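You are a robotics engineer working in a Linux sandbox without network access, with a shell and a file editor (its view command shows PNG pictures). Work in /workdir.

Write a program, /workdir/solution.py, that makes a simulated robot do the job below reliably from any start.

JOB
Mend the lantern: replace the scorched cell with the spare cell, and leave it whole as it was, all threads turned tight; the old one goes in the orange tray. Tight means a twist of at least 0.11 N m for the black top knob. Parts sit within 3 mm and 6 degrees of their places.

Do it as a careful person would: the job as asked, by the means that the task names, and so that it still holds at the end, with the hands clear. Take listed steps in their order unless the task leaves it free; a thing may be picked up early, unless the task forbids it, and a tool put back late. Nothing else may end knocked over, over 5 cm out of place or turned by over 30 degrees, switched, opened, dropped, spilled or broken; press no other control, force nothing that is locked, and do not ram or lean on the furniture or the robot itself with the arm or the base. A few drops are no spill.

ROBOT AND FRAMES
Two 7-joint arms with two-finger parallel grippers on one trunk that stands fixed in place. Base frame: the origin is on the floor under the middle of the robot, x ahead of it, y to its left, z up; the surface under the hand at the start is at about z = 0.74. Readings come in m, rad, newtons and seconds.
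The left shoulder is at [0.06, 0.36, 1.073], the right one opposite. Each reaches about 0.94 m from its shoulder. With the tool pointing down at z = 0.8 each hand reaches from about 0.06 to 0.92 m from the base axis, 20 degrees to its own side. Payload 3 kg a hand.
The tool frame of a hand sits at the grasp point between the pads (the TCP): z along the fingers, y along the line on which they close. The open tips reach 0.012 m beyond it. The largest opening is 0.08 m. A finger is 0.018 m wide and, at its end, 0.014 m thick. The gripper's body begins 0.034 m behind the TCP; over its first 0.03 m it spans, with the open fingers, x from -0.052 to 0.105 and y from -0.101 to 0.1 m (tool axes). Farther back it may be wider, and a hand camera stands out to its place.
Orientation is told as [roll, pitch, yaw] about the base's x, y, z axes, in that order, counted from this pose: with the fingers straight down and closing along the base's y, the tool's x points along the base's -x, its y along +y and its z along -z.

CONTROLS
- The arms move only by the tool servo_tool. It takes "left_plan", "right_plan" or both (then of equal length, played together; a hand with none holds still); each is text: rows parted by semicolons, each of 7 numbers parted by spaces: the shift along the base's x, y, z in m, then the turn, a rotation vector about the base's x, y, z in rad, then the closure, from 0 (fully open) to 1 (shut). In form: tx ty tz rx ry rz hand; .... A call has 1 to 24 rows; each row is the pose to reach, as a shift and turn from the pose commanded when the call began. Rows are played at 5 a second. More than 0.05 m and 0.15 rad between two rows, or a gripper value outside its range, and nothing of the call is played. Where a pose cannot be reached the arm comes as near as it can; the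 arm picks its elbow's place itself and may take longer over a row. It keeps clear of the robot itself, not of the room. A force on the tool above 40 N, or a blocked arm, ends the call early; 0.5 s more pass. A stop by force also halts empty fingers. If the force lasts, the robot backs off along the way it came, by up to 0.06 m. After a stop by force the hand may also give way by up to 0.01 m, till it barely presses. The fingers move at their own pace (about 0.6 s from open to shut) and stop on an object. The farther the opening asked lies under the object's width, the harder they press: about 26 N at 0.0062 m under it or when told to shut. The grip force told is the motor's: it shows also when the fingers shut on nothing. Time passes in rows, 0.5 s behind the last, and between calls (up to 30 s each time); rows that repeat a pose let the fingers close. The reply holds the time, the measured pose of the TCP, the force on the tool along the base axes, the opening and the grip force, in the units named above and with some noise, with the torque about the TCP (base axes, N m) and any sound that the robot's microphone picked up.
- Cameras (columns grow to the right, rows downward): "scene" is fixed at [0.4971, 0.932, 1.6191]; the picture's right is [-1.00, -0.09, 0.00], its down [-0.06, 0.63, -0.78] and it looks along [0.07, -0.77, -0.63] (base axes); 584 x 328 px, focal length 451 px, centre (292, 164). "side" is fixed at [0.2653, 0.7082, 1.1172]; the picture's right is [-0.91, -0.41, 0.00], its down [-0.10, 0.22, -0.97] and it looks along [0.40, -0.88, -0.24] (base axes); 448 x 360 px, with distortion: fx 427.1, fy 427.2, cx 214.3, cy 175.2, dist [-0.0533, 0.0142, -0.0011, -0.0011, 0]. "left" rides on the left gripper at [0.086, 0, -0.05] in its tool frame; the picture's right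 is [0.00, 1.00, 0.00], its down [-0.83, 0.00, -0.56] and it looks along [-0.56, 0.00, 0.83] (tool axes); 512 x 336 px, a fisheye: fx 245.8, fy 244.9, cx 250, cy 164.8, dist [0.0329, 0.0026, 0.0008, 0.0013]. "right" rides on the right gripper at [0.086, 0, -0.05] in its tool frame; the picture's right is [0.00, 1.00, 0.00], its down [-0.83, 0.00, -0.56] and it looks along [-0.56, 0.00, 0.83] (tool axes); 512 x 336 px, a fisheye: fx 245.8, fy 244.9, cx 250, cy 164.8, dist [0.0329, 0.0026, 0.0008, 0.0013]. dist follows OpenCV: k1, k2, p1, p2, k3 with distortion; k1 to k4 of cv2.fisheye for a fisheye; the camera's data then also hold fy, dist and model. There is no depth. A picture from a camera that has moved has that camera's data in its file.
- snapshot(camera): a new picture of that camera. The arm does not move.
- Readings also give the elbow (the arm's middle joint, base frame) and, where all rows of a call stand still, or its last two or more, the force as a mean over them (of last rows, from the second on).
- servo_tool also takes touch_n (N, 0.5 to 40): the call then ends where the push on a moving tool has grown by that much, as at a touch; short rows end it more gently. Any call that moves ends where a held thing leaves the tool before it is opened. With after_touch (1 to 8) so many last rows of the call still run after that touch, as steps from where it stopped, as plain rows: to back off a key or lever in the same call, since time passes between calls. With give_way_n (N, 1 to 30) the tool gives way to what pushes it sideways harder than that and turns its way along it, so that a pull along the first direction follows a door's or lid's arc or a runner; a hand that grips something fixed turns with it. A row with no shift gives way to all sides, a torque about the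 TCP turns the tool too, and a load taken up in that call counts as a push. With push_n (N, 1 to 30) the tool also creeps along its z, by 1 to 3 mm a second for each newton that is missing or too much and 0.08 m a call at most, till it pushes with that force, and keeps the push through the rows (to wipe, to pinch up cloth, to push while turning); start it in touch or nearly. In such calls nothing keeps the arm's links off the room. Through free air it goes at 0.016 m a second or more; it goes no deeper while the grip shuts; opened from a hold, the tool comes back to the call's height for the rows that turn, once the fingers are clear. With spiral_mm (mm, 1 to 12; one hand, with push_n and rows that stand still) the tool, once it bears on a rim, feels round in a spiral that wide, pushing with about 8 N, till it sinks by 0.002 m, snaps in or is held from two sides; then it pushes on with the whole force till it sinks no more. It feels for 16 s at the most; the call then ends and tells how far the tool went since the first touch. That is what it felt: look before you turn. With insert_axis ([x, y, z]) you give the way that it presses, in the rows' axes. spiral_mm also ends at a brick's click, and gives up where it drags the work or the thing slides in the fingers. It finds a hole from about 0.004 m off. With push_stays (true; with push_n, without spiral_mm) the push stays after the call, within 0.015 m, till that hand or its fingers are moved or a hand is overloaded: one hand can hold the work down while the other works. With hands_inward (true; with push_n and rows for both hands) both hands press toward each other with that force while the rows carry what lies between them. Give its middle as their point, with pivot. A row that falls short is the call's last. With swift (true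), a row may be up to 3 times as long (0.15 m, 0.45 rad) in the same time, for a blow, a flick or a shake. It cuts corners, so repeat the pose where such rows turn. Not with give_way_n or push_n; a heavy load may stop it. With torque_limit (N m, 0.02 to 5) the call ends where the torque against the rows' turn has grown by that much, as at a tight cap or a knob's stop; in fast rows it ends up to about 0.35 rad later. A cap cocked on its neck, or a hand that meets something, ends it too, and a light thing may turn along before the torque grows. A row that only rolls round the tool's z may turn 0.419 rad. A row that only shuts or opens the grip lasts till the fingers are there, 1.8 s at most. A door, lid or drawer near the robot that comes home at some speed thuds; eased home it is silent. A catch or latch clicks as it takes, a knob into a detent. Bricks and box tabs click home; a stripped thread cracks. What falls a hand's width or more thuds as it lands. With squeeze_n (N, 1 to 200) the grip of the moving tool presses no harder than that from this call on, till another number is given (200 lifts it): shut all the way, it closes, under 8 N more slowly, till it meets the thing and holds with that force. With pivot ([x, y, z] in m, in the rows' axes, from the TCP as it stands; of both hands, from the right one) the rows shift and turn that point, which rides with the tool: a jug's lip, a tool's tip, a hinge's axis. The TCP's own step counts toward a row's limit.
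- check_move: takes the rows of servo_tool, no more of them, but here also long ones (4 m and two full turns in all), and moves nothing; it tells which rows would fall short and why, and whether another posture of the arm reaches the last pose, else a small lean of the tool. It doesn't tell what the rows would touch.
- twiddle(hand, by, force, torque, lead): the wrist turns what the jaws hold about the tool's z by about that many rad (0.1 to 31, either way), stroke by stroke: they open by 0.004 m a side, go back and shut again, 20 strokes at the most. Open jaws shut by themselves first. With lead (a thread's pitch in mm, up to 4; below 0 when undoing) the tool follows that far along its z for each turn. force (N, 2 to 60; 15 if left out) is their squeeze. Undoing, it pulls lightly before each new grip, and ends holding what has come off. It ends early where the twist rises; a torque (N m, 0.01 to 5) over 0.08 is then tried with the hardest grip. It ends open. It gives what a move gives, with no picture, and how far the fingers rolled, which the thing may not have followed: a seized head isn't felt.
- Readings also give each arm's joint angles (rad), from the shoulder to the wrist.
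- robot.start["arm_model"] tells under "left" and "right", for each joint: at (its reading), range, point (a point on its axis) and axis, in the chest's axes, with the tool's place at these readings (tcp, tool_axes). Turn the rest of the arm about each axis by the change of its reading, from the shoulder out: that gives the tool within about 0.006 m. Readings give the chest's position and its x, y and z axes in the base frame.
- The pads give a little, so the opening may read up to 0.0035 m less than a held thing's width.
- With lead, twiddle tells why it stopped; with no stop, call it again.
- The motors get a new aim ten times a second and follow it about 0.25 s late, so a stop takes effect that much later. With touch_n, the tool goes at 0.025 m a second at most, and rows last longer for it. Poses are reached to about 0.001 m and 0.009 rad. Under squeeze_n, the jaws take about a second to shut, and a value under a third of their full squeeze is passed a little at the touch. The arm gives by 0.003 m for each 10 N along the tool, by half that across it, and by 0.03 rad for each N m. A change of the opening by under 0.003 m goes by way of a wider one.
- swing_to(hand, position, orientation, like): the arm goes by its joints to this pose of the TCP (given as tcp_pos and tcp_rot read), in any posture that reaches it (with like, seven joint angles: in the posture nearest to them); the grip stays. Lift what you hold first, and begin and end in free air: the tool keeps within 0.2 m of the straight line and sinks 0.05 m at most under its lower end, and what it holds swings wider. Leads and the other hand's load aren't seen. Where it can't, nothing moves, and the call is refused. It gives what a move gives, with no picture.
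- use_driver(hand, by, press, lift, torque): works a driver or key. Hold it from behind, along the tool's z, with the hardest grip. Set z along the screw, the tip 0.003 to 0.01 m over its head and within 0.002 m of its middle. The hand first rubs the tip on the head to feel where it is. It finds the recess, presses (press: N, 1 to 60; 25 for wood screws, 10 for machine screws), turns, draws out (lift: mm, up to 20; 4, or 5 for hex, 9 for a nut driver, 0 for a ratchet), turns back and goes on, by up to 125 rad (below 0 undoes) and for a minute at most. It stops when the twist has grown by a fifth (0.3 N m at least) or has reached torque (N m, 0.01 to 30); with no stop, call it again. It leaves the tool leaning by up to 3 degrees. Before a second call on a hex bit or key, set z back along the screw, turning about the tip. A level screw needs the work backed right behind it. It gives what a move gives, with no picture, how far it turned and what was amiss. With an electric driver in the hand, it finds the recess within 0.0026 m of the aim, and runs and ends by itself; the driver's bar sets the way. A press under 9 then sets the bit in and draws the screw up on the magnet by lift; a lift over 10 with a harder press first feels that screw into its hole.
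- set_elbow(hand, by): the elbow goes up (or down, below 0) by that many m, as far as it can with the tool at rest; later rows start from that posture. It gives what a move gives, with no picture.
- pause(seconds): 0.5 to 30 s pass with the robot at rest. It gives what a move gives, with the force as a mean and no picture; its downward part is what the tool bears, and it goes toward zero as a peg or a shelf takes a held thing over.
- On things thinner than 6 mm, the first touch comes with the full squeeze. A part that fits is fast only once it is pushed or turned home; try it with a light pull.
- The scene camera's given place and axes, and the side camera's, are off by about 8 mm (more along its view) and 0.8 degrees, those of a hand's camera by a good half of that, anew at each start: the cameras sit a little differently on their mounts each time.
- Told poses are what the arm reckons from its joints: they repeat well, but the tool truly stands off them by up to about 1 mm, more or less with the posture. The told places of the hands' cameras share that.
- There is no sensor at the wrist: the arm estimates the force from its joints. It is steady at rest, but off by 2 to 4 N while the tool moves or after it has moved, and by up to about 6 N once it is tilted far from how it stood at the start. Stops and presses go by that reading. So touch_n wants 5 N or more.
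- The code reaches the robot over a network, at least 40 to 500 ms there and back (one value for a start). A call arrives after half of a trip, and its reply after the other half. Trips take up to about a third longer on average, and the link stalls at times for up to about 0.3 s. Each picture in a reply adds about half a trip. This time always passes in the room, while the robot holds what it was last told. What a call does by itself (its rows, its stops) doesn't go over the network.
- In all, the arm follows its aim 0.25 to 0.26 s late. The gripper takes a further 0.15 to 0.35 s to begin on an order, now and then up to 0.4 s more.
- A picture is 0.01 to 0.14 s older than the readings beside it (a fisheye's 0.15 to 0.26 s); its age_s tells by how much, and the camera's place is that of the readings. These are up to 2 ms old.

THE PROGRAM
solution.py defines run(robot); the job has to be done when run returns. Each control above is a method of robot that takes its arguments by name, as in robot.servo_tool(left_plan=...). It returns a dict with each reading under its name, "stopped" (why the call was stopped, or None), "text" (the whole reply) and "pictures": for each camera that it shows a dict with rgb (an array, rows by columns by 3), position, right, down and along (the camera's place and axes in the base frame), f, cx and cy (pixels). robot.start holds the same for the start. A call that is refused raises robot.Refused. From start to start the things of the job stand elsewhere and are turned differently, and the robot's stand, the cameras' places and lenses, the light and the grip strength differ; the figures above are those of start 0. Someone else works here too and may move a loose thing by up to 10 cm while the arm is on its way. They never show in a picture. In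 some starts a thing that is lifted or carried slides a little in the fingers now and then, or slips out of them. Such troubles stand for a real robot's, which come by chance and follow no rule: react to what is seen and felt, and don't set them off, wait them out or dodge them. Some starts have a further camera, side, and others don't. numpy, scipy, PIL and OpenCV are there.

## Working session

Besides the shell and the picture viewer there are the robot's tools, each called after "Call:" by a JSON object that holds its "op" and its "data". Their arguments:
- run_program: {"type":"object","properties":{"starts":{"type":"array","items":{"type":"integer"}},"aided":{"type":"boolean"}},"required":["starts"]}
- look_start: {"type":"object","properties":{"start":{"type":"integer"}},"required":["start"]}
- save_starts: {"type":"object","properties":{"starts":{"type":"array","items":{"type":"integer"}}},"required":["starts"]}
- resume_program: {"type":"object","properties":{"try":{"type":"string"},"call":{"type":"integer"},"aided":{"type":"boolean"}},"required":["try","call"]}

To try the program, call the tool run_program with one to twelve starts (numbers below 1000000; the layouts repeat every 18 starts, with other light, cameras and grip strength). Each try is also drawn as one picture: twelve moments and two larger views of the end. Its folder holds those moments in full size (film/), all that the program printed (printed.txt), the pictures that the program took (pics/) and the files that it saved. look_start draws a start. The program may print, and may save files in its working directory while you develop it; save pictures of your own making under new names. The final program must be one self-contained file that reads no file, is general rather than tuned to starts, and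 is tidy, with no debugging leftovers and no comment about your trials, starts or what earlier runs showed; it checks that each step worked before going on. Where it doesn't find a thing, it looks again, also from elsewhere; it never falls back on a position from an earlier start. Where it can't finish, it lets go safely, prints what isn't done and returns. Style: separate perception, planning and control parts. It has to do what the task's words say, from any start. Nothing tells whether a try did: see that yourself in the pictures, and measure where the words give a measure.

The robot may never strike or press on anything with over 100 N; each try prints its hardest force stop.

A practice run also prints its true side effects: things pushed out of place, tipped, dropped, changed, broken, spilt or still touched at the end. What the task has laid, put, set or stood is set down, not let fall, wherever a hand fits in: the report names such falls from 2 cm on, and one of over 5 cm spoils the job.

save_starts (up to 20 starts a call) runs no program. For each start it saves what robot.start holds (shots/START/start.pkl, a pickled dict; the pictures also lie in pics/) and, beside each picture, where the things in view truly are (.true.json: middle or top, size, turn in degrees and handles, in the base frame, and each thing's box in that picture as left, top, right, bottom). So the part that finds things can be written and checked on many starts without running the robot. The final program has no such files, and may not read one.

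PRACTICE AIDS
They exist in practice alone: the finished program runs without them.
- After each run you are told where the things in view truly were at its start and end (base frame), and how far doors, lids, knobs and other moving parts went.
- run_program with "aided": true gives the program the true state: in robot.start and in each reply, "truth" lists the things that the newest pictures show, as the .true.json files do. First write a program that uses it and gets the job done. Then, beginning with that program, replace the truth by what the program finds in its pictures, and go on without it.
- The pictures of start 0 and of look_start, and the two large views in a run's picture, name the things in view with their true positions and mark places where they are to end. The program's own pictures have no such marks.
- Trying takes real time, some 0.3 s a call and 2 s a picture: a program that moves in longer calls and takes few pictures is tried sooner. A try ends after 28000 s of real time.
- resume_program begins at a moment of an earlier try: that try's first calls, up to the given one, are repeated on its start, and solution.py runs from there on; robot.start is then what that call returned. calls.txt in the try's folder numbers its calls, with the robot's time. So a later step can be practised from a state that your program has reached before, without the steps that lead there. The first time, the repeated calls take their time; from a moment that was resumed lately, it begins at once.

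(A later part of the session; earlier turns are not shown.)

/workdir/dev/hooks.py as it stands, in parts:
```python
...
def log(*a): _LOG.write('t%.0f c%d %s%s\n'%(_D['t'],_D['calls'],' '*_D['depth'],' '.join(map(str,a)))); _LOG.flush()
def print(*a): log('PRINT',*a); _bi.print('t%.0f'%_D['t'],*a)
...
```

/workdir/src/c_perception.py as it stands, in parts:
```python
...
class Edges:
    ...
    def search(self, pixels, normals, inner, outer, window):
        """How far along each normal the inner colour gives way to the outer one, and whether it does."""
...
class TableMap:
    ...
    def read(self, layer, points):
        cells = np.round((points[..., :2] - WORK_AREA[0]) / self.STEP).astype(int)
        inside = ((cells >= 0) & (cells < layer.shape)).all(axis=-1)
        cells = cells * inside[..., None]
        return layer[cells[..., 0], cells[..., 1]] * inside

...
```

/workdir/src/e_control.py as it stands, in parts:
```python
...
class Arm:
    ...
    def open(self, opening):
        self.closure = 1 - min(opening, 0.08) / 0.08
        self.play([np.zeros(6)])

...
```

Call:
{"op": "run_program", "data": {"starts": [0,1,3,5,7,8,10,12,14,15,16,17], "aided": true}}

```text
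start 0: the program ran to its end; ended at 863 s after 564 calls; force stops 0; side effects: none; picture: runs/026_start0/film.png
truly, at the start (base frame, m): green lantern foot middle [0.567, -0.096, 0.806], turned -142.0 degrees; spare cell middle [0.67, 0.0, 0.772], turned -13.0 degrees; lantern hood middle [0.546, -0.113, 0.809], turned -142.0 degrees; black top knob middle [0.546, -0.113, 0.874], turned -142.0 degrees; scrap top [0.83, 0.174, 0.744], turned -90.0 degrees; spare cell stand middle [0.73, -0.276, 0.752], turned -90.0 degrees; orange tray middle [0.83, 0.174, 0.754], turned -90.0 degrees
truly, at the end (base frame, m): green lantern foot middle [0.564, -0.097, 0.806], turned -140.0 degrees; purple cell middle [0.538, -0.129, 0.786], turned -140.0 degrees; purple cell middle [0.561, -0.111, 0.786], turned -140.0 degrees; spare cell middle [0.533, -0.1, 0.786], turned -37.0 degrees; white lamp deck middle [0.501, 0.1, 0.757], turned -76.0 degrees; lantern hood middle [0.701, -0.179, 0.795], turned -85.0 degrees; black top knob middle [0.581, -0.28, 0.75], turned -45.0 degrees; scorched cell middle [0.834, 0.177, 0.753], turned -83.0 degrees; scrap top [0.83, 0.174, 0.744], turned -90.0 degrees
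t232 Trouble: the hood has slipped out of the fingers.
t429 Trouble: the scorched cell has slipped out of the fingers.
t513 Trouble: the scorched cell has slipped out of the fingers.
t594 Trouble: the scorched cell has slipped out of the fingers.
t723 Trouble: the spare cell has slipped out of the fingers.
t863 The lantern is mended.

start 1: the program ran to its end; ended at 977 s after 546 calls; force stops 0; side effects: none; picture: runs/026_start1/film.png
truly, at the start (base frame, m): green lantern foot middle [0.796, -0.133, 0.806], turned -75.0 degrees; spare cell middle [0.577, -0.268, 0.772], turned 146.0 degrees; lantern hood middle [0.803, -0.159, 0.809], turned -75.0 degrees; black top knob middle [0.803, -0.159, 0.874], turned -75.0 degrees; scrap top [0.822, 0.036, 0.744], turned -12.0 degrees; orange tray middle [0.822, 0.036, 0.754], turned -12.0 degrees
truly, at the end (base frame, m): green lantern foot middle [0.796, -0.138, 0.806], turned -68.0 degrees; purple cell middle [0.819, -0.173, 0.786], turned -68.0 degrees; purple cell middle [0.808, -0.146, 0.786], turned -68.0 degrees; spare cell middle [0.79, -0.169, 0.786], turned -154.0 degrees; white lamp deck middle [0.719, -0.359, 0.757], turned -82.0 degrees; lantern hood middle [0.6, 0.081, 0.795], turned -45.0 degrees; black top knob middle [0.659, -0.08, 0.75], turned 48.0 degrees; scorched cell middle [0.825, 0.036, 0.753], turned 77.0 degrees; scrap top [0.822, 0.036, 0.744], turned -11.0 degrees
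t278 Trouble: the hood has slipped out of the fingers.
t467 Trouble: the scorched cell has slipped out of the fingers.
t566 Trouble: the scorched cell has slipped out of the fingers.
t669 Trouble: the scorched cell has slipped out of the fingers.
t813 Trouble: the spare cell has slipped out of the fingers.
t977 The lantern is mended.

start 3: the program ran to its end; ended at 2371 s after 1420 calls; force stops 0; side effects: none; picture: runs/026_start3/film.png
truly, at the start (base frame, m): green lantern foot middle [0.726, -0.144, 0.806], turned -146.0 degrees; spare cell middle [0.833, -0.19, 0.772], turned -65.0 degrees; lantern hood middle [0.704, -0.159, 0.809], turned -146.0 degrees; black top knob middle [0.704, -0.159, 0.874], turned -146.0 degrees; scrap top [0.88, 0.024, 0.744], turned -90.0 degrees; spare cell stand middle [0.78, -0.426, 0.752], turned -90.0 degrees
truly, at the end (base frame, m): green lantern foot middle [0.737, -0.149, 0.806], turned -154.0 degrees; purple cell middle [0.704, -0.175, 0.786], turned -157.0 degrees; purple cell middle [0.73, -0.162, 0.786], turned -156.0 degrees; spare cell middle [0.781, -0.321, 0.749], turned -144.0 degrees; white lamp deck middle [0.68, 0.001, 0.757], turned -150.0 degrees; lantern hood middle [0.499, -0.157, 0.795], turned -16.0 degrees; black top knob middle [0.6, -0.3, 0.75], turned -108.0 degrees; scorched cell middle [0.885, 0.023, 0.753], turned -92.0 degrees; scrap top [0.88, 0.024, 0.744], turned -90.0 degrees; black terminal lug middle [0.63, 0.604, 0.76], turned -90.0 degrees
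t255 Trouble: the hood has slipped out of the fingers.
t484 Trouble: the scorched cell has slipped out of the fingers.
t570 Trouble: the left arm has no way there.
t632 Trouble: the scorched cell has slipped out of the fingers.
t716 Trouble: the scorched cell has slipped out of the fingers.
t861 Trouble: the spare cell has slipped out of the fingers.
t1134 Trouble: the spare cell is hard to get hold of.
t1335 Trouble: the spare cell is hard to get hold of.
t1540 Trouble: the spare cell is hard to get hold of.
t1738 Trouble: the spare cell is hard to get hold of.
t1952 Trouble: the spare cell is hard to get hold of.
t2157 Trouble: the spare cell is hard to get hold of.
t2364 Trouble: the spare cell is hard to get hold of.
t2371 Not done: put the spare cell in.

start 5: the program ran to its end; ended at 1100 s after 637 calls; force stops 0; side effects: none; picture: runs/026_start5/film.png
truly, at the start (base frame, m): green lantern foot middle [0.724, -0.094, 0.806], turned -141.0 degrees; spare cell middle [0.748, -0.474, 0.772], turned 117.0 degrees; lantern hood middle [0.704, -0.11, 0.809], turned -141.0 degrees; black top knob middle [0.704, -0.11, 0.874], turned -141.0 degrees; scrap top [0.83, 0.074, 0.744], turned -90.0 degrees; orange tray middle [0.83, 0.074, 0.754], turned -90.0 degrees; spare cell stand middle [0.73, -0.376, 0.752], turned -90.0 degrees; lantern leaflet middle [0.938, -0.276, 0.873], turned -95.0 degrees
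truly, at the end (base frame, m): green lantern foot middle [0.724, -0.093, 0.806], turned -141.0 degrees; purple cell middle [0.697, -0.125, 0.786], turned -141.0 degrees; purple cell middle [0.72, -0.107, 0.786], turned -141.0 degrees; spare cell middle [0.692, -0.096, 0.786], turned 86.0 degrees; white lamp deck middle [0.56, -0.22, 0.757], turned -143.0 degrees; lantern hood middle [0.723, -0.209, 0.772], turned 151.0 degrees; black top knob middle [0.54, -0.06, 0.75], turned -14.0 degrees; scorched cell middle [0.832, 0.075, 0.753], turned 99.0 degrees; scrap top [0.83, 0.074, 0.744], turned -90.0 degrees; copper link middle [0.505, 0.65, 0.745], turned -90.0 degrees; black terminal lug middle [0.58, 0.654, 0.76], turned -90.0 degrees
t258 Trouble: the hood has slipped out of the fingers.
t392 Trouble: the scorched cell has slipped out of the fingers.
t482 Trouble: the right arm has no way there.
t546 Trouble: the scorched cell has slipped out of the fingers.
t637 Trouble: the right arm has no way there.
t683 Trouble: the scorched cell has slipped out of the fingers.
t753 Trouble: the scorched cell has slipped out of the fingers.
t902 Trouble: the spare cell has slipped out of the fingers.
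t1029 Trouble: the spare cell has slipped out of the fingers.
t1100 The lantern is mended.

start 7: the program ran to its end; ended at 1163 s after 622 calls; force stops 0; side effects: none; picture: runs/026_start7/film.png
truly, at the start (base frame, m): green lantern foot middle [0.761, -0.098, 0.806], turned -104.0 degrees; spare cell middle [0.757, -0.262, 0.772], turned 178.0 degrees; lantern hood middle [0.755, -0.123, 0.809], turned -104.0 degrees; black top knob middle [0.755, -0.123, 0.874], turned -104.0 degrees; scrap top [0.83, 0.074, 0.744], turned -90.0 degrees; orange tray middle [0.83, 0.074, 0.754], turned -90.0 degrees; spare cell stand middle [0.73, -0.376, 0.752], turned -90.0 degrees
truly, at the end (base frame, m): green lantern foot middle [0.76, -0.1, 0.806], turned -105.0 degrees; purple cell middle [0.758, -0.141, 0.786], turned -105.0 degrees; purple cell middle [0.765, -0.113, 0.786], turned -105.0 degrees; spare cell middle [0.737, -0.121, 0.786], turned 158.0 degrees; white lamp deck middle [0.621, -0.361, 0.757], turned -79.0 degrees; lantern hood middle [0.602, 0.121, 0.772], turned -106.0 degrees; black top knob middle [0.601, -0.201, 0.75], turned -58.0 degrees; scorched cell middle [0.833, 0.074, 0.753], turned -81.0 degrees; scrap top [0.83, 0.074, 0.744], turned -90.0 degrees; copper link middle [0.505, 0.65, 0.745], turned -90.0 degrees; black terminal lug middle [0.58, 0.654, 0.76], turned -90.0 degrees
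t283 Trouble: the hood has slipped out of the fingers.
t495 Trouble: the scorched cell has slipped out of the fingers.
t601 Trouble: the scorched cell has slipped out of the fingers.
t695 Trouble: the right arm has no way there.
t751 Trouble: the scorched cell has slipped out of the fingers.
t830 Trouble: the scorched cell has slipped out of the fingers.
t974 Trouble: the spare cell has slipped out of the fingers.
t1039 Trouble: the spare cell has slipped out of the fingers.
t1163 The lantern is mended.

start 8: the program ran to its end; ended at 773 s after 450 calls; force stops 0; side effects: none; picture: runs/026_start8/film.png
truly, at the start (base frame, m): green lantern foot middle [0.764, -0.18, 0.806], turned -76.0 degrees; spare cell middle [0.758, -0.308, 0.772], turned -165.0 degrees; lantern hood middle [0.77, -0.205, 0.809], turned -76.0 degrees; black top knob middle [0.77, -0.205, 0.874], turned -76.0 degrees; scrap top [0.83, 0.024, 0.744], turned -90.0 degrees
truly, at the end (base frame, m): green lantern foot middle [0.76, -0.184, 0.806], turned -70.0 degrees; purple cell middle [0.782, -0.219, 0.786], turned -70.0 degrees; purple cell middle [0.772, -0.191, 0.786], turned -72.0 degrees; spare cell middle [0.753, -0.214, 0.786], turned -158.0 degrees; white lamp deck middle [0.66, -0.06, 0.757], turned -56.0 degrees; lantern hood middle [0.78, -0.478, 0.795], turned -112.0 degrees; black top knob middle [0.601, -0.179, 0.75], turned 42.0 degrees; scorched cell middle [0.835, 0.024, 0.753], turned -83.0 degrees; scrap top [0.83, 0.024, 0.744], turned -90.0 degrees; copper link middle [0.505, 0.6, 0.745], turned -90.0 degrees; black terminal lug middle [0.58, 0.604, 0.76], turned -90.0 degrees
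t276 Trouble: the hood has slipped out of the fingers.
t510 Trouble: the scorched cell has slipped out of the fingers.
t662 Trouble: the spare cell has slipped out of the fingers.
t773 The lantern is mended.

start 10: the program ran to its end; ended at 984 s after 528 calls; force stops 0; side effects: none; picture: runs/026_start10/film.png
truly, at the start (base frame, m): green lantern foot middle [0.675, -0.201, 0.806], turned -101.0 degrees; spare cell middle [0.762, -0.278, 0.772], turned -125.0 degrees; lantern hood middle [0.669, -0.226, 0.809], turned -101.0 degrees; black top knob middle [0.669, -0.226, 0.874], turned -101.0 degrees; scrap top [0.83, -0.026, 0.744], turned -90.0 degrees
truly, at the end (base frame, m): green lantern foot middle [0.673, -0.2, 0.806], turned -101.0 degrees; purple cell middle [0.674, -0.242, 0.786], turned -101.0 degrees; purple cell middle [0.679, -0.213, 0.786], turned -101.0 degrees; spare cell middle [0.652, -0.223, 0.786], turned 147.0 degrees; white lamp deck middle [0.58, -0.081, 0.757], turned -93.0 degrees; lantern hood middle [0.541, -0.383, 0.795], turned -121.0 degrees; black top knob middle [0.5, -0.2, 0.75], turned 18.0 degrees; scorched cell middle [0.831, -0.026, 0.753], turned -23.0 degrees; scrap top [0.83, -0.026, 0.744], turned -90.0 degrees; copper link middle [0.505, 0.55, 0.745], turned -90.0 degrees; black terminal lug middle [0.58, 0.554, 0.76], turned -90.0 degrees; copper link middle [0.505, 0.66, 0.745], turned -90.0 degrees; red terminal lug middle [0.58, 0.651, 0.76], turned -90.0 degrees
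t298 Trouble: the hood has slipped out of the fingers.
t630 Trouble: the scorched cell has slipped out of the fingers.
t816 Trouble: the spare cell has slipped out of the fingers.
t984 The lantern is mended.

start 12: the program ran to its end; ended at 1949 s after 1224 calls; force stops 0; side effects: none; picture: runs/026_start12/film.png
truly, at the start (base frame, m): green lantern foot middle [0.636, -0.143, 0.806], turned -68.0 degrees; spare cell middle [0.781, -0.258, 0.772], turned -94.0 degrees; lantern hood middle [0.646, -0.167, 0.809], turned -68.0 degrees; black top knob middle [0.646, -0.167, 0.874], turned -68.0 degrees; scrap top [0.865, -0.095, 0.744], turned 179.0 degrees; spare cell stand middle [0.78, -0.376, 0.752], turned -90.0 degrees
truly, at the end (base frame, m): green lantern foot middle [0.638, -0.146, 0.806], turned -63.0 degrees; purple cell middle [0.664, -0.178, 0.786], turned -63.0 degrees; purple cell middle [0.65, -0.152, 0.786], turned -63.0 degrees; spare cell middle [0.737, 0.021, 0.749], turned -118.0 degrees; white lamp deck middle [0.579, -0.321, 0.757], turned -75.0 degrees; lantern hood middle [0.547, 0.046, 0.772], turned -179.0 degrees; black top knob middle [0.48, -0.16, 0.75], turned 55.0 degrees; scorched cell middle [0.863, -0.097, 0.753], turned -93.0 degrees; scrap top [0.865, -0.095, 0.744], turned 178.0 degrees; copper link middle [0.555, 0.65, 0.745], turned -90.0 degrees
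t246 Trouble: the hood has slipped out of the fingers.
t378 Trouble: the scorched cell has slipped out of the fingers.
t472 Trouble: the scorched cell has slipped out of the fingers.
t618 Trouble: the spare cell has slipped out of the fingers.
t883 Trouble: the spare cell is hard to get hold of.
t1069 Trouble: the spare cell has slipped out of the fingers.
t1291 Trouble: the spare cell is hard to get hold of.
t1488 Trouble: the spare cell is hard to get hold of.
t1684 Trouble: the spare cell is hard to get hold of.
t1870 Trouble: the spare cell is hard to get hold of.
t1940 Trouble: the spare cell has slipped out of the fingers.
t1949 Not done: put the spare cell in.

start 14: the program ran to its end; ended at 789 s after 491 calls; force stops 0; side effects: none; picture: runs/026_start14/film.png
truly, at the start (base frame, m): green lantern foot middle [0.658, -0.155, 0.806], turned -27.0 degrees; spare cell middle [0.554, -0.297, 0.772], turned -169.0 degrees; lantern hood middle [0.681, -0.166, 0.809], turned -27.0 degrees; black top knob middle [0.681, -0.166, 0.874], turned -27.0 degrees; scrap top [0.83, 0.074, 0.744], turned -90.0 degrees; orange tray middle [0.83, 0.074, 0.754], turned -90.0 degrees; spare cell stand middle [0.73, -0.376, 0.752], turned -90.0 degrees
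truly, at the end (base frame, m): green lantern foot middle [0.66, -0.158, 0.806], turned -18.0 degrees; purple cell middle [0.702, -0.163, 0.786], turned -18.0 degrees; purple cell middle [0.673, -0.154, 0.786], turned -19.0 degrees; spare cell middle [0.68, -0.183, 0.786], turned -47.0 degrees; white lamp deck middle [0.805, -0.158, 0.757], turned 11.0 degrees; lantern hood middle [0.64, -0.38, 0.795], turned 0.0 degrees; black top knob middle [0.52, -0.12, 0.75], turned 99.0 degrees; scorched cell middle [0.837, 0.073, 0.753], turned 99.0 degrees; scrap top [0.83, 0.074, 0.744], turned -90.0 degrees; copper link middle [0.505, 0.65, 0.745], turned -90.0 degrees; black terminal lug middle [0.58, 0.654, 0.76], turned -90.0 degrees
t266 Trouble: the hood has slipped out of the fingers.
t380 Trouble: the right arm has no way there.
t420 Trouble: the right arm has fallen short.
t425 Trouble: the right arm has fallen short.
t470 Trouble: the right arm has fallen short.
t474 Trouble: the right arm has fallen short.
t526 Trouble: the scorched cell has slipped out of the fingers.
t676 Trouble: the spare cell has slipped out of the fingers.
t789 The lantern is mended.

start 15: the program ran to its end; ended at 810 s after 516 calls; force stops 0; side effects: none; picture: runs/026_start15/film.png
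truly, at the start (base frame, m): green lantern foot middle [0.618, -0.232, 0.806], turned -86.0 degrees; spare cell middle [0.651, -0.385, 0.772], turned 28.0 degrees; lantern hood middle [0.62, -0.258, 0.809], turned -86.0 degrees; black top knob middle [0.62, -0.258, 0.874], turned -86.0 degrees; scrap top [0.813, -0.246, 0.744], turned -83.0 degrees; spare cell stand middle [0.73, -0.426, 0.752], turned -90.0 degrees
truly, at the end (base frame, m): green lantern foot middle [0.623, -0.235, 0.806], turned -83.0 degrees; purple cell middle [0.637, -0.274, 0.786], turned -83.0 degrees; purple cell middle [0.633, -0.245, 0.786], turned -83.0 degrees; spare cell middle [0.61, -0.263, 0.786], turned 35.0 degrees; white lamp deck middle [0.559, -0.02, 0.757], turned -54.0 degrees; lantern hood middle [0.696, -0.135, 0.772], turned -66.0 degrees; black top knob middle [0.5, -0.14, 0.75], turned 41.0 degrees; scorched cell middle [0.82, -0.247, 0.753], turned -81.0 degrees; scrap top [0.813, -0.246, 0.744], turned -83.0 degrees; copper link middle [0.505, 0.6, 0.745], turned -90.0 degrees; black terminal lug middle [0.58, 0.604, 0.76], turned -90.0 degrees
t249 Trouble: the hood has slipped out of the fingers.
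t370 Trouble: the scorched cell has slipped out of the fingers.
t464 Trouble: the scorched cell has slipped out of the fingers.
t561 Trouble: the scorched cell has slipped out of the fingers.
t706 Trouble: the spare cell has slipped out of the fingers.
t810 The lantern is mended.

start 16: the program ran to its end; ended at 746 s after 502 calls; force stops 0; side effects: none; picture: runs/026_start16/film.png
truly, at the start (base frame, m): green lantern foot middle [0.66, -0.302, 0.806], turned -61.0 degrees; spare cell middle [0.696, -0.148, 0.772], turned 129.0 degrees; lantern hood middle [0.672, -0.324, 0.809], turned -61.0 degrees; black top knob middle [0.672, -0.324, 0.874], turned -61.0 degrees; scrap top [0.83, -0.026, 0.744], turned -90.0 degrees; orange tray middle [0.83, -0.026, 0.754], turned -90.0 degrees; spare cell stand middle [0.73, -0.476, 0.752], turned -90.0 degrees
truly, at the end (base frame, m): green lantern foot middle [0.661, -0.305, 0.806], turned -54.0 degrees; purple cell middle [0.692, -0.332, 0.786], turned -54.0 degrees; purple cell middle [0.675, -0.309, 0.786], turned -54.0 degrees; spare cell middle [0.663, -0.336, 0.786], turned 160.0 degrees; white lamp deck middle [0.6, -0.481, 0.757], turned -69.0 degrees; lantern hood middle [0.5, -0.022, 0.772], turned -109.0 degrees; black top knob middle [0.52, -0.26, 0.75], turned 49.0 degrees; scorched cell middle [0.836, -0.029, 0.753], turned 94.0 degrees; scrap top [0.83, -0.026, 0.744], turned -90.0 degrees; copper link middle [0.505, 0.55, 0.745], turned -90.0 degrees; black terminal lug middle [0.58, 0.554, 0.76], turned -90.0 degrees; red terminal lug middle [0.58, 0.651, 0.76], turned -90.0 degrees
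t233 Trouble: the hood has slipped out of the fingers.
t388 Trouble: the scorched cell has slipped out of the fingers.
t476 Trouble: the scorched cell has slipped out of the fingers.
t564 Trouble: the scorched cell has slipped out of the fingers.
t696 Trouble: the spare cell has slipped out of the fingers.
t746 The lantern is mended.

start 17: the program ran to its end; ended at 884 s after 534 calls; force stops 0; side effects: none; picture: runs/026_start17/film.png
truly, at the start (base frame, m): green lantern foot middle [0.706, -0.174, 0.806], turned -69.0 degrees; spare cell middle [0.779, -0.284, 0.772], turned 62.0 degrees; lantern hood middle [0.715, -0.199, 0.809], turned -69.0 degrees; black top knob middle [0.715, -0.199, 0.874], turned -69.0 degrees; scrap top [0.83, 0.074, 0.744], turned -90.0 degrees; spare cell stand middle [0.73, -0.376, 0.752], turned -90.0 degrees
truly, at the end (base frame, m): green lantern foot middle [0.707, -0.178, 0.806], turned -65.0 degrees; purple cell middle [0.732, -0.211, 0.786], turned -65.0 degrees; purple cell middle [0.719, -0.184, 0.786], turned -65.0 degrees; spare cell middle [0.702, -0.208, 0.786], turned 31.0 degrees; white lamp deck middle [0.619, -0.04, 0.757], turned -93.0 degrees; lantern hood middle [0.601, -0.458, 0.772], turned -157.0 degrees; black top knob middle [0.56, -0.14, 0.75], turned -12.0 degrees; scorched cell middle [0.832, 0.075, 0.753], turned 101.0 degrees; scrap top [0.83, 0.074, 0.744], turned -90.0 degrees; copper link middle [0.505, 0.65, 0.745], turned -90.0 degrees; black terminal lug middle [0.58, 0.654, 0.76], turned -90.0 degrees
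t236 Trouble: the hood has slipped out of the fingers.
t417 Trouble: the scorched cell has slipped out of the fingers.
t509 Trouble: the scorched cell has slipped out of the fingers.
t591 Trouble: the scorched cell has slipped out of the fingers.
t736 Trouble: the spare cell has slipped out of the fingers.
t884 The lantern is mended.
```

```bash
cd /workdir; for d in runs/026_*; do python - $d <<'E'
import sys,re
d=sys.argv[1]; L=open(d+'/log.txt').read().split('\n')
key={'hood':'hood','scorched cell':'old','spare cell':'spare'}
for i,l in enumerate(L):
    m=re.search(r'DATA (hood|scorched cell|spare cell) (.*)',l)
    if m:
        nxt=next((x for x in L[i:] if 'search %s ->'%m[1] in x or 'Trouble' in x),'')
        e=re.search(key[m[1]]+r'\[.*?\]( tilt\S+)?',nxt); c=re.search(r'cpu\S+',nxt)
        print(d[5:],m[1],m[2],'|',e[0] if e else ('seated' if 'search' in nxt else nxt),c and c[0])
E
done; grep -c ELBOW runs/026*/log.txt
```

```text
026_start0 hood 45 50 [0.489, -0.063, 0.795] 0 r 0.074 | hood[-0.5 -0.8 -0.2] cpu7.8
026_start0 scorched cell 75 80 [0.508, -0.068, 0.772] 0 r 0.057 | old[-1.4 -1.2 0.1] cpu5.8
026_start0 scorched cell 87 92 [0.51, -0.071, 0.772] 0 r 0.054 | old[-1.4 -1.1 0.1] cpu5.2
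026_start0 scorched cell 99 104 [0.498, -0.055, 0.749] 90 r 0.074 | old[-1.1 -1.  0. ] tilt90/90 cpu5.9
026_start0 spare cell 116 121 [0.533, -0.1, 0.814] 10 r 0.016 | spare[0.2 0.2 -0.6] tilt9/10 cpu4.8
026_start1 hood 45 50 [0.731, -0.172, 0.795] 0 r 0.076 | hood[0.7 -0.4 -0.2] cpu7.6
026_start1 scorched cell 68 73 [0.791, -0.169, 0.814] 9 r 0.017 | old[0.1 -0.5 -0.6] tilt8/9 cpu5.7
026_start1 scorched cell 80 85 [0.791, -0.168, 0.813] 9 r 0.016 | old[0.4 -0.9 0.4] tilt9/9 cpu5.5
026_start1 scorched cell 92 97 [0.79, -0.169, 0.786] 0 r 0.017 | seated cpu0.6
026_start1 spare cell 108 113 [0.789, -0.169, 0.814] 12 r 0.018 | spare[0.8 -1.2 0.1] tilt11/12 cpu4.2
026_start10 hood 45 50 [0.67, -0.223, 0.82] 6 r 0.003 | seated cpu24.5
026_start10 scorched cell 85 90 [0.595, -0.212, 0.749] 90 r 0.074 | old[-0.  0.3 0. ] tilt90/90 cpu5.8
026_start10 spare cell 104 109 [0.652, -0.223, 0.813] 9 r 0.016 | spare[0.3 0.5 0.7] tilt8/9 cpu6.3
026_start12 hood 45 50 [0.547, 0.046, 0.772] 90 r 0.238 | hood[0.7 0.8 -0.1] tilt90/90 cpu6.3
026_start12 scorched cell 63 68 [0.633, -0.177, 0.814] 11 r 0.019 | old[1. 0. 0.2] tilt11/11 cpu4.9
026_start12 scorched cell 75 80 [0.583, -0.203, 0.749] 90 r 0.075 | old[1.1 0.2 0. ] tilt90/90 cpu5.9
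026_start12 spare cell 92 97 [0.586, -0.211, 0.749] 90 r 0.077 | spare[0. 0.7 0. ] tilt90/90 cpu3.5
026_start14 hood 45 50 [0.647, -0.172, 0.868] 46 r 0.038 | hood[0.8 0.5 -0.8] tilt46/46 cpu7.2
026_start14 scorched cell 77 82 [0.676, -0.191, 0.814] 0 r 0.027 | old[0.2 0.9 0.7] cpu6.3
026_start14 spare cell 94 99 [0.678, -0.191, 0.814] 0 r 0.027 | spare[0. 0. 0.5] cpu3.6
026_start15 hood 45 50 [0.696, -0.135, 0.772] 90 r 0.143 | hood[0.4 0. -0.1] tilt90/90 cpu3.8
026_start15 scorched cell 63 68 [0.61, -0.264, 0.813] 10 r 0.016 | old[-0.1 0.5 0.4] tilt9/10 cpu5.4
026_start15 scorched cell 75 80 [0.609, -0.264, 0.814] 11 r 0.018 | old[0.1 0.5 -0. ] tilt11/11 cpu5.6
026_start15 scorched cell 87 92 [0.549, -0.271, 0.749] 90 r 0.078 | old[0.6 0.3 0. ] tilt90/90 cpu5.8
026_start15 spare cell 104 109 [0.571, -0.269, 0.772] 0 r 0.056 | spare[0.7 0.3 0.5] cpu3.1
026_start16 hood 45 50 [0.504, -0.344, 0.795] 180 r 0.174 | hood[0.7 0.3 -0.1] tilt180/180 cpu4.0
026_start16 scorched cell 68 73 [0.664, -0.336, 0.813] 8 r 0.016 | old[0.5 0.9 -0.1] tilt8/8 cpu5.1
026_start16 scorched cell 80 85 [0.656, -0.341, 0.814] 0 r 0.026 | old[0.4 0.5 -0.1] cpu5.9
026_start16 scorched cell 92 97 [0.663, -0.336, 0.814] 8 r 0.018 | old[0.4 1.1 -0.9] tilt8/8 cpu3.8
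026_start16 spare cell 109 114 [0.663, -0.336, 0.786] 0 r 0.017 | seated cpu0.5
026_start17 hood 43 48 [0.68, -0.28, 0.78] 107 r 0.089 | hood[1.6 0.7 -0.5] tilt107/107 cpu7.6
026_start17 scorched cell 66 71 [0.667, -0.228, 0.772] 0 r 0.058 | old[1. 0.3 0.1] cpu5.0
026_start17 scorched cell 78 83 [0.703, -0.208, 0.786] 0 r 0.017 | seated cpu0.5
026_start17 scorched cell 89 94 [0.67, -0.224, 0.772] 0 r 0.054 | old[0.5 -0.1 0.1] cpu4.8
026_start17 spare cell 106 111 [0.702, -0.209, 0.814] 10 r 0.018 | spare[0.8 0.2 -0.2] tilt10/10 cpu4.4
026_start3 hood 43 48 [0.686, -0.167, 0.846] 25 r 0.018 | hood[0.7 -0.7 -0.7] tilt25/25 cpu7.7
026_start3 scorched cell 77 82 [0.657, -0.106, 0.749] 90 r 0.075 | old[0.2 -2.1 0. ] tilt90/90 cpu4.2
026_start3 scorched cell 94 99 [0.694, -0.15, 0.813] 10 r 0.017 | old[0.3 -1.3 0.5] tilt10/10 cpu3.6
026_start3 scorched cell 106 111 [0.702, -0.15, 0.806] 18 r 0.015 | old[-0.2 -1.5 0.5] tilt18/18 cpu2.9
026_start3 spare cell 123 128 [0.68, -0.092, 0.749] 90 r 0.077 | spare[0.7 -1.4 0. ] tilt90/90 cpu3.2
026_start5 hood 45 50 [0.723, -0.209, 0.772] 90 r 0.101 | hood[-0.4 0.8 -0.1] tilt90/90 cpu6.7
026_start5 scorched cell 63 68 [0.657, -0.052, 0.749] 90 r 0.074 | old[-0.1 -0.1 0. ] tilt90/90 cpu6.1
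026_start5 scorched cell 80 85 [0.656, -0.051, 0.749] 90 r 0.075 | old[0.3 -0.1 0. ] tilt90/90 cpu5.6
026_start5 scorched cell 102 107 [0.693, -0.097, 0.814] 9 r 0.016 | old[-0.8 -0. -0.4] tilt9/9 cpu4.9
026_start5 spare cell 119 124 [0.693, -0.097, 0.814] 9 r 0.016 | spare[-0.6 0.6 -0.3] tilt9/9 cpu5.4
026_start7 hood 43 48 [0.689, -0.064, 0.779] 107 r 0.088 | hood[-0.4 0.4 0.3] tilt106/107 cpu7.9
026_start7 scorched cell 66 71 [0.701, -0.111, 0.772] 0 r 0.054 | old[-0.7 0.1 0.1] cpu6.0
026_start7 scorched cell 78 83 [0.68, -0.106, 0.749] 90 r 0.075 | old[-0.9 0.6 0. ] tilt90/90 cpu5.0
026_start7 scorched cell 100 105 [0.736, -0.121, 0.814] 11 r 0.017 | old[-0.8 1. -0.2] tilt11/11 cpu3.9
026_start7 spare cell 122 127 [0.728, -0.12, 0.814] 0 r 0.025 | spare[-1.1 0.8 0.4] cpu4.1
026_start8 hood 45 50 [0.766, -0.21, 0.82] 5 r 0.003 | hood[-1. -0.4 -0.6] tilt5/5 cpu32.2
026_start8 scorched cell 71 76 [0.696, -0.235, 0.749] 90 r 0.077 | old[-0.7 -0.2 0. ] tilt90/90 cpu5.8
026_start8 spare cell 88 93 [0.745, -0.216, 0.814] 0 r 0.025 | spare[-0.8 -1.5 0.4] cpu4.0
runs/026_start0/log.txt:0
runs/026_start1/log.txt:0
runs/026_start10/log.txt:1
runs/026_start12/log.txt:13
runs/026_start14/log.txt:6
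runs/026_start15/log.txt:35
runs/026_start16/log.txt:6
runs/026_start17/log.txt:8
runs/026_start3/log.txt:0
runs/026_start5/log.txt:1
runs/026_start7/log.txt:0
runs/026_start8/log.txt:0
```

```bash
cd /workdir && grep -n "t86[0-9] \|t8[789][0-9] \|t9[0-9][0-9] \|t10[0-9][0-9] " runs/026_start3/log.txt | grep -v "look p\|ELBOW" | cut -c1-250 | head -70
```

```text
327:t861 c520 PRINT Trouble: the spare cell has slipped out of the fingers.
328:t863 c521 put_in spare cell
335:t901 c541  DATA spare cell 123 128 [0.68, -0.092, 0.749] 90 r 0.077
336:t905 c542  search spare cell
340:t919 c551  search spare cell -> None knob[-0.4 -0.8 -0.1] hood[0.1 -0.7 -0.2] deck[0.2 -1.3 0.2] old[1.3 -0.8 -4.7] tilt90/90 spare[0.7 -1.4 0. ] tilt90/90 tray[3. -2.] foot[0.1 -2.1] y-0/-154 cpu3.2
341:t919 c551  insert spare cell
342:t919 c551   pick spare cell
343:t925 c553    approach [1: S(0.6726 -0.0768 0.7530 y-64 l0)] 0.9050 -> S(0.6726 -0.0768 0.7530 y-64 l0) S(0.6720 -0.0766 0.9162 y-64 l-0) cpu0.0
345:t925 c554    check spare cell -> True knob[-0.3 0.1 -0.1] hood[0.2 -0.3 -0.4] deck[-0.3 -0.9 0.2] old[0.3 -0.1 -4.8] tilt90/90 spare[0. -0.7 -0.1] tilt90/90 tray[2. -1.] foot[-0.3 -1.2] y0/-154 cpu0.4
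346:t939 c558    lower 0.8030 -> False S(0.6724 -0.0756 0.8037 y-64 l-0) cpu0.0
348:t939 c559    check spare cell -> True knob[-0.1 0.2 -0.1] hood[0.2 -0.3 -0.4] deck[0. -1.  0.1] old[0.3 -0.1 -4.8] tilt90/90 spare[0.4 -0.8 0.1] tilt90/90 tray[2. -1.] foot[-0.3 -1.2] y0/-154 cpu0.2
349:t946 c562    lower 0.7530 -> False S(0.6719 -0.0755 0.7528 y-64 l0) cpu0.0
350:t948 c564    grip spare cell -> None w0.0170 cpu0.0
352:t950 c566      fit_held True [ 0.  -0.3 -0.5] lean-89.9
353:t950 c566    check None -> True knob[0. -0.3 -0.1] hood[0.2 -0.3 -0.4] deck[-0. -1.2 0.3] old[0.3 -0.1 -4.8] tilt90/90 spare*[-0. -1. -0.3] tilt90/90 tray[2. -1.] foot[-0.3 -1.2] y0/-154 cpu0.2
354:t950 c566   park spare cell right
355:t955 c568    approach [255: S(0.7896 -0.3050 0.7523 y-54 l0)] 0.7800 -> S(0.7896 -0.3050 0.7523 y-54 l0) S(0.7895 -0.3046 0.7920 y-54 l0) cpu0.1
357:t955 c569      fit_held True [-0.1  0.1 -0.1] lean-89.8
358:t955 c569    check None -> True knob[0. -0.3 -0.1] hood[0.2 -0.3 -0.4] old[0.3 -0.1 -4.8] tilt90/90 spare*[0.1 -0.5 -0.1] tilt90/90 tray[2. -1.] foot[-0.3 -1.2] y0/-154 cpu0.1
359:t961 c571      ! stopped in row 15 (right hand): the force on the tool changed by as mu [] [0.7896, -0.3055, 0.7527] [-0.5, 1.8, -0.2]
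360:t961 c571    lower 0.7441 -> True S(0.7896 -0.3055 0.7527 y-54 l0) cpu0.0
362:t964 c574    check spare cell -> True knob[0. -0.3 -0.1] hood[0.2 -0.3 -0.4] old[0.3 -0.1 -4.8] tilt90/90 spare[0.1 -1.1 0.1] tilt90/90 tray[2. -1.] foot[-0.3 -1.2] y0/-154 cpu0.1
363:t964 c574   pick spare cell
364:t973 c577    approach [8: S(0.7894 -0.3060 0.7562 y125 l-25)] 0.9050 -> S(0.7894 -0.3060 0.7562 y125 l-25) S(0.7895 -0.3058 0.9201 y125 l-25) cpu0.0
366:t973 c578    check spare cell -> True knob[1.2 -0.8 -0.1] hood[0.2 -0.3 -0.4] deck[-0. -1.2 0.3] old[0.3 -0.1 -4.8] tilt90/90 spare[-0.1 0. -0.1] tilt90/90 tray[2. -1.] foot[0.3 -1.1] y-0/-154 cpu0.2
367:t987 c582    lower 0.8062 -> False S(0.7896 -0.3058 0.8057 y125 l-25) cpu0.0
369:t987 c583    check spare cell -> True knob[1.2 -0.8 -0.1] hood[0.2 -0.3 -0.4] old[0.3 -0.1 -4.8] tilt90/90 spare[-0.5 0.2 -0.2] tilt90/90 tray[2. -1.] foot[0.3 -1.1] y-0/-154 cpu0.1
370:t994 c586    lower 0.7562 -> False S(0.7887 -0.3052 0.7565 y126 l-25) cpu0.0
371:t999 c591    grip spare cell -> None w0.0173 cpu0.0
373:t1000 c593      fit_held True [-1.1  0.2  0. ] lean65.3
374:t1000 c593    check None -> True knob[1.2 -0.8 -0.1] hood[0.2 -0.3 -0.4] old[0.3 -0.1 -4.8] tilt90/90 spare*[-0.1 0.5 -1.2] tilt90/90 tray[2. -1.] foot[0.3 -1.1] y-0/-154 cpu0.1
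375:t1000 c593   park spare cell right
376:t1003 c595    approach [279: S(0.7695 -0.3052 0.7574 y126 l-25)] 0.7800 -> S(0.7695 -0.3052 0.7574 y126 l-25) S(0.7700 -0.3052 0.7977 y126 l-25) cpu0.0
378:t1003 c596      fit_held True [-0.  -0.2 -0.1] lean65.3
379:t1003 c596    check None -> True knob[1.2 -0.8 -0.1] hood[0.2 -0.3 -0.4] old[0.3 -0.1 -4.8] tilt90/90 spare*[-0.3 0.3 -0.7] tilt90/90 tray[2. -1.] foot[0.3 -1.1] y-0/-154 cpu0.1
380:t1009 c598      ! stopped in row 16 (right hand): the force on the tool changed by as mu [] [0.7694, -0.3052, 0.7563] [1.4, -0.2, 0.0]
381:t1009 c598    lower 0.7494 -> True S(0.7694 -0.3052 0.7563 y126 l-25) cpu0.0
383:t1012 c601    check spare cell -> True knob[1.6 -0.9 -0.2] hood[0.2 -0.3 -0.4] old[0.3 -0.1 -4.8] tilt90/90 spare[0.2 0.5 -0.1] tilt90/90 tray[2. -1.] foot[0.3 -1.1] y-0/-154 cpu0.2
384:t1012 c601   pick spare cell
385:t1015 c603    approach [10: S(0.7693 -0.3055 0.7562 y126 l-25)] 0.9050 -> S(0.7693 -0.3055 0.7562 y126 l-25) S(0.7688 -0.3056 0.9194 y126 l-25) cpu0.0
387:t1015 c604    check spare cell -> True knob[0.8 -1.2 -0.1] hood[0.2 -0.3 -0.4] deck[-0. -1.2 0.3] old[0.3 -0.1 -4.8] tilt90/90 spare[0.5 -0.4 -0.1] tilt90/90 tray[2. -1.] foot[-0.1 -1.2] y0/-154 cpu0.2
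388:t1029 c608    lower 0.8062 -> False S(0.7702 -0.3072 0.8069 y126 l-25) cpu0.0
390:t1029 c609    check spare cell -> True knob[1.5 -1.1 -0.1] hood[0.2 -0.3 -0.4] old[0.3 -0.1 -4.8] tilt90/90 spare[0.2 0.3 -0.1] tilt90/90 tray[2. -1.] foot[-0.1 -1.2] y0/-154 cpu0.2
391:t1035 c612    lower 0.7562 -> False S(0.7695 -0.3059 0.7556 y126 l-25) cpu0.0
392:t1038 c614    grip spare cell -> None w0.0173 cpu0.0
394:t1039 c616      fit_held True [-1.2  0.1 -0.2] lean65.3
395:t1039 c616    check None -> True knob[1.5 -1.1 -0.1] hood[0.2 -0.3 -0.4] old[0.3 -0.1 -4.8] tilt90/90 spare*[-0.8 0.8 -1.5] tilt90/90 tray[2. -1.] foot[-0.1 -1.2] y0/-154 cpu0.1
396:t1039 c616   park spare cell right
397:t1042 c618    approach [280: S(0.7700 -0.3059 0.7576 y126 l-25)] 0.7800 -> S(0.7700 -0.3059 0.7576 y126 l-25) S(0.7703 -0.3053 0.7980 y126 l-25) cpu0.0
399:t1042 c619      fit_held True [-0.4  0.1  0.2] lean65.4
400:t1042 c619    check None -> True knob[1.5 -1.1 -0.1] hood[0.2 -0.3 -0.4] old[0.3 -0.1 -4.8] tilt90/90 spare*[-0.9 0.8 -1. ] tilt90/90 tray[2. -1.] foot[-0.1 -1.2] y0/-154 cpu0.1
401:t1048 c621      ! stopped in row 17 (right hand): the force on the tool changed by as mu [] [0.7704, -0.3058, 0.7568] [0.7, 0.7, -2.4]
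402:t1048 c621    lower 0.7500 -> True S(0.7704 -0.3058 0.7568 y126 l-25) cpu0.0
404:t1051 c624    check spare cell -> True knob[1.4 -1.1 -0.1] hood[0.2 -0.3 -0.4] old[0.3 -0.1 -4.8] tilt90/90 spare[-0.1 0.2 -0.1] tilt90/90 tray[2. -1.] foot[-0.1 -1.2] y0/-154 cpu0.2
405:t1051 c624   pick spare cell
406:t1054 c626    approach [10: S(0.7701 -0.3057 0.7562 y126 l-25)] 0.9050 -> S(0.7701 -0.3057 0.7562 y126 l-25) S(0.7706 -0.3063 0.9194 y126 l-25) cpu0.0
408:t1054 c627    check spare cell -> True knob[1.1 -1.2 -0.1] hood[0.2 -0.3 -0.4] deck[-0. -1.2 0.3] old[0.3 -0.1 -4.8] tilt90/90 spare[0.3 -0.4 -0.1] tilt90/90 tray[2. -1.] foot[0. -1.5] y0/-154 cpu0.2
409:t1068 c631    lower 0.8062 -> False S(0.7701 -0.3066 0.8059 y126 l-25) cpu0.0
411:t1068 c632    check spare cell -> True knob[1.8 -1.1 -0.1] hood[0.2 -0.3 -0.4] old[0.3 -0.1 -4.8] tilt90/90 spare[-0.2 0.3 -0.1] tilt90/90 tray[2. -1.] foot[0. -1.5] y0/-154 cpu0.2
412:t1076 c637    lower 0.7562 -> False S(0.7697 -0.3054 0.7550 y126 l-25) cpu0.0
413:t1081 c642    grip spare cell -> None w0.0173 cpu0.0
415:t1083 c644      fit_held True [-1.4  0.7  0.9] lean65.4
416:t1083 c644    check None -> True knob[1.8 -1.1 -0.1] hood[0.2 -0.3 -0.4] old[0.3 -0.1 -4.8] tilt90/90 spare*[-0.6 0.7 -1.3] tilt90/90 tray[2. -1.] foot[0. -1.5] y0/-154 cpu0.1
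417:t1083 c644   park spare cell right
418:t1085 c646    approach [278: S(0.7701 -0.3052 0.7574 y126 l-25)] 0.7800 -> S(0.7701 -0.3052 0.7574 y126 l-25) S(0.7706 -0.3056 0.7979 y126 l-25) cpu0.0
420:t1085 c647      fit_held True [-0.1 -0.2 -0. ] lean65.2
421:t1085 c647    check None -> True knob[1.8 -1.1 -0.1] hood[0.2 -0.3 -0.4] old[0.3 -0.1 -4.8] tilt90/90 spare*[-1.3 0.9 -1.4] tilt90/90 tray[2. -1.] foot[0. -1.5] y0/-154 cpu0.1
422:t1092 c649      ! stopped in row 16 (right hand): the force on the tool changed by as mu [] [0.7698, -0.3052, 0.7557] [1.0, -1.1, -0.4]
423:t1092 c649    lower 0.7493 -> True S(0.7698 -0.3052 0.7557 y126 l-25) cpu0.0
425:t1095 c652    check spare cell -> True knob[1.8 -1.1 -0.2] hood[0.2 -0.3 -0.4] old[0.3 -0.1 -4.8] tilt90/90 spare[-0.4 -0.1 -0.1] tilt90/90 tray[2. -1.] foot[0. -1.5] y0/-154 cpu0.2
```

```bash
cd /workdir && for s in 3 5 7 14; do echo == $s; grep -B9 "no way there" runs/026_start$s/log.txt | grep -v "look p" | cut -c1-230 | head -22; done
```

```text
== 3
t541 c344   check scorched cell -> True knob[-0.8 -1.9 -0.1] hood[0.1 -0.5 -0.2] deck[-0. -1.5 0.2] old[0.2 -1.8 0. ] tilt90/90 spare[0.1 -1.3 0.5] tray[1. -2.] foot[-0.2 -1.9] y0/-142 cpu0.4
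t555 c348   lower 0.8030 -> False S(0.6454 -0.0928 0.8032 y-52 l-0) cpu0.0
t555 c349   check scorched cell -> True knob[-0.3 -2.3 -0.1] hood[0.1 -0.5 -0.2] deck[0.4 -0.9 -0.1] old[0.8 -1.3 0.1] tilt90/90 spare[0.1 -1.3 0.5] tray[1. -2.] foot[-0.2 -1.9] y0/-142 cpu0.2
t564 c354   lower 0.7530 -> False S(0.6458 -0.0919 0.7529 y-52 l-0) cpu0.0
t569 c359   grip scorched cell -> None w0.0170 cpu0.0
t570 c361     fit_held True [-0.6  0.2 -0.3] lean-89.8
t570 c361   check None -> True knob[-0.2 -3.3 -0.1] hood[0.1 -0.5 -0.2] deck[0.5 -1.4 -0. ] old*[0.5 -0.8 0.6] tilt90/90 spare[0.1 -1.3 0.5] tray[1. -2.] foot[-0.2 -1.9] y0/-142 cpu0.2
t570 c361 PRINT Trouble: the left arm has no way there.
== 5
t471 c301   lower 0.8058 -> False S(0.6446 -0.0379 0.8056 y-51 l20) cpu0.0
t471 c302   check scorched cell -> True knob[0.5 0.4 -0.1] hood[-0.6 -0.8 -0.1] tilt90/90 deck[-0.5 -0.6 0.2] old[-0. -0.6 0.2] tilt90/90 spare[-1.  0.1 0.5] tray[1. -1.] foot[-0.4 -0.6] y-0/-141 cpu0.3
t478 c305   lower 0.7558 -> False S(0.6455 -0.0380 0.7560 y-51 l20) cpu0.0
t480 c307   grip scorched cell -> None w0.0173 cpu0.0
t482 c309     fit_held True [ 2.9  0.1 -1.9] lean-70.0
t482 c309   check None -> True knob[0.4 0.5 -0.1] hood[-0.6 -0.8 -0.1] tilt90/90 deck[-0.5 -0.6 0.2] old*[-1.7 2.4 0.9] tilt90/90 spare[-1.  0.1 0.5] tray[1. -1.] foot[-0.4 -0.6] y-0/-141 cpu0.2
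t482 c310    check_move right hand would fall short: row 11 (row 11: the arm is stretched; short by 0.016 m and 0.035 rad; another posture of the arm reaches the last pose)
t482 c310 PRINT Trouble: the right arm has no way there.
--
t625 c380   lower 0.8058 -> False S(0.6442 -0.0367 0.8054 y-51 l20) cpu0.0
t625 c381   check scorched cell -> True knob[0.4 0.7 -0. ] hood[-0.3 -1.5 -0.1] tilt90/90 deck[-0.6 -0.6 0.1] old[0.4 -0.8 0.2] tilt90/90 spare[-1.  0.1 0.5] tray[2. -0.] foot[-0.5 -0.4] y0/-141 cpu0.3
t633 c386   lower 0.7558 -> False S(0.6447 -0.0372 0.7560 y-51 l20) cpu0.0
t636 c388   grip scorched cell -> None w0.0173 cpu0.0
t637 c390     fit_held True [ 1.3  0.1 -0.9] lean-69.8
t637 c390   check None -> True knob[0.7 0.8 -0.1] hood[-0.3 -1.5 -0.1] tilt90/90 deck[-0.2 -0.2 0.1] old*[-0.7 0.7 1. ] tilt89/90 spare[-1.  0.1 0.5] tray[2. -0.] foot[-0.5 -0.4] y0/-141 cpu0.2
t637 c391    check_move right hand would fall short: row 11 (row 11: the arm is stretched; short by 0.015 m and 0.035 rad; another posture of the arm reaches the last pose)
t637 c391 PRINT Trouble: the right arm has no way there.
== 7
t684 c377   lower 0.8058 -> False S(0.6612 -0.1005 0.8056 y-15 l20) cpu0.0
t684 c378   check scorched cell -> True knob[-0.8 1.3 -0.1] hood[-1.7 0.1 0. ] tilt90/90 deck[-0.4 0.6 0.2] old[-0.8 0.7 0.1] tilt90/90 spare[0.5 -0.4 0.4] tray[-1. 3.] foot[-0.6 0.8] y0/-105 cpu0.4
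t691 c380   lower 0.7558 -> False S(0.6611 -0.1005 0.7563 y-15 l20) cpu0.0
t693 c382   grip scorched cell -> None w0.0171 cpu0.0
t695 c384     fit_held False [-0. -0.  0.] lean-70.0
t695 c384   check None -> True knob[-1.  1.4 -0.1] hood[-1.7 0.1 0. ] tilt90/90 deck[-0.4 0.6 0.2] old*[-0.1 0.3 -0.1] tilt90/90 spare[0.3 -0.5 0.4] tray[-1. 3.] foot[-0.6 0.8] y0/-105 cpu0.4
t695 c385    check_move right hand would fall short: row 12 (row 12: the arm is stretched; short by 0.013 m and 0.017 rad; another posture of the arm reaches the last pose)
t695 c385 PRINT Trouble: the right arm has no way there.
== 14
t362 c251  pick lamp deck
t366 c253   approach [42: S(0.6859 -0.1660 0.8430 y17 l0)] 0.9050 -> S(0.6859 -0.1660 0.8430 y17 l0) S(0.6857 -0.1657 0.9162 y17 l-0) cpu0.0
t366 c254   search lamp deck
t380 c263   search lamp deck -> None knob[1.3 1.8 -0.1] hood[-0.6 0.8 -0.3] deck[0.5 0.4 0.1] spare[0.2 2.2 0.5] tray[4. 5.] foot[-0.1 0.7] y-0/-18 cpu6.0
t380 c263   check lamp deck -> False knob[1.3 1.8 -0.1] hood[-0.6 0.8 -0.3] deck[0.5 0.4 0.1] spare[0.2 2.2 0.5] tray[4. 5.] foot[-0.1 0.7] y-0/-18 cpu6.4
t380 c263 PRINT Trouble: the right arm has no way there.
```

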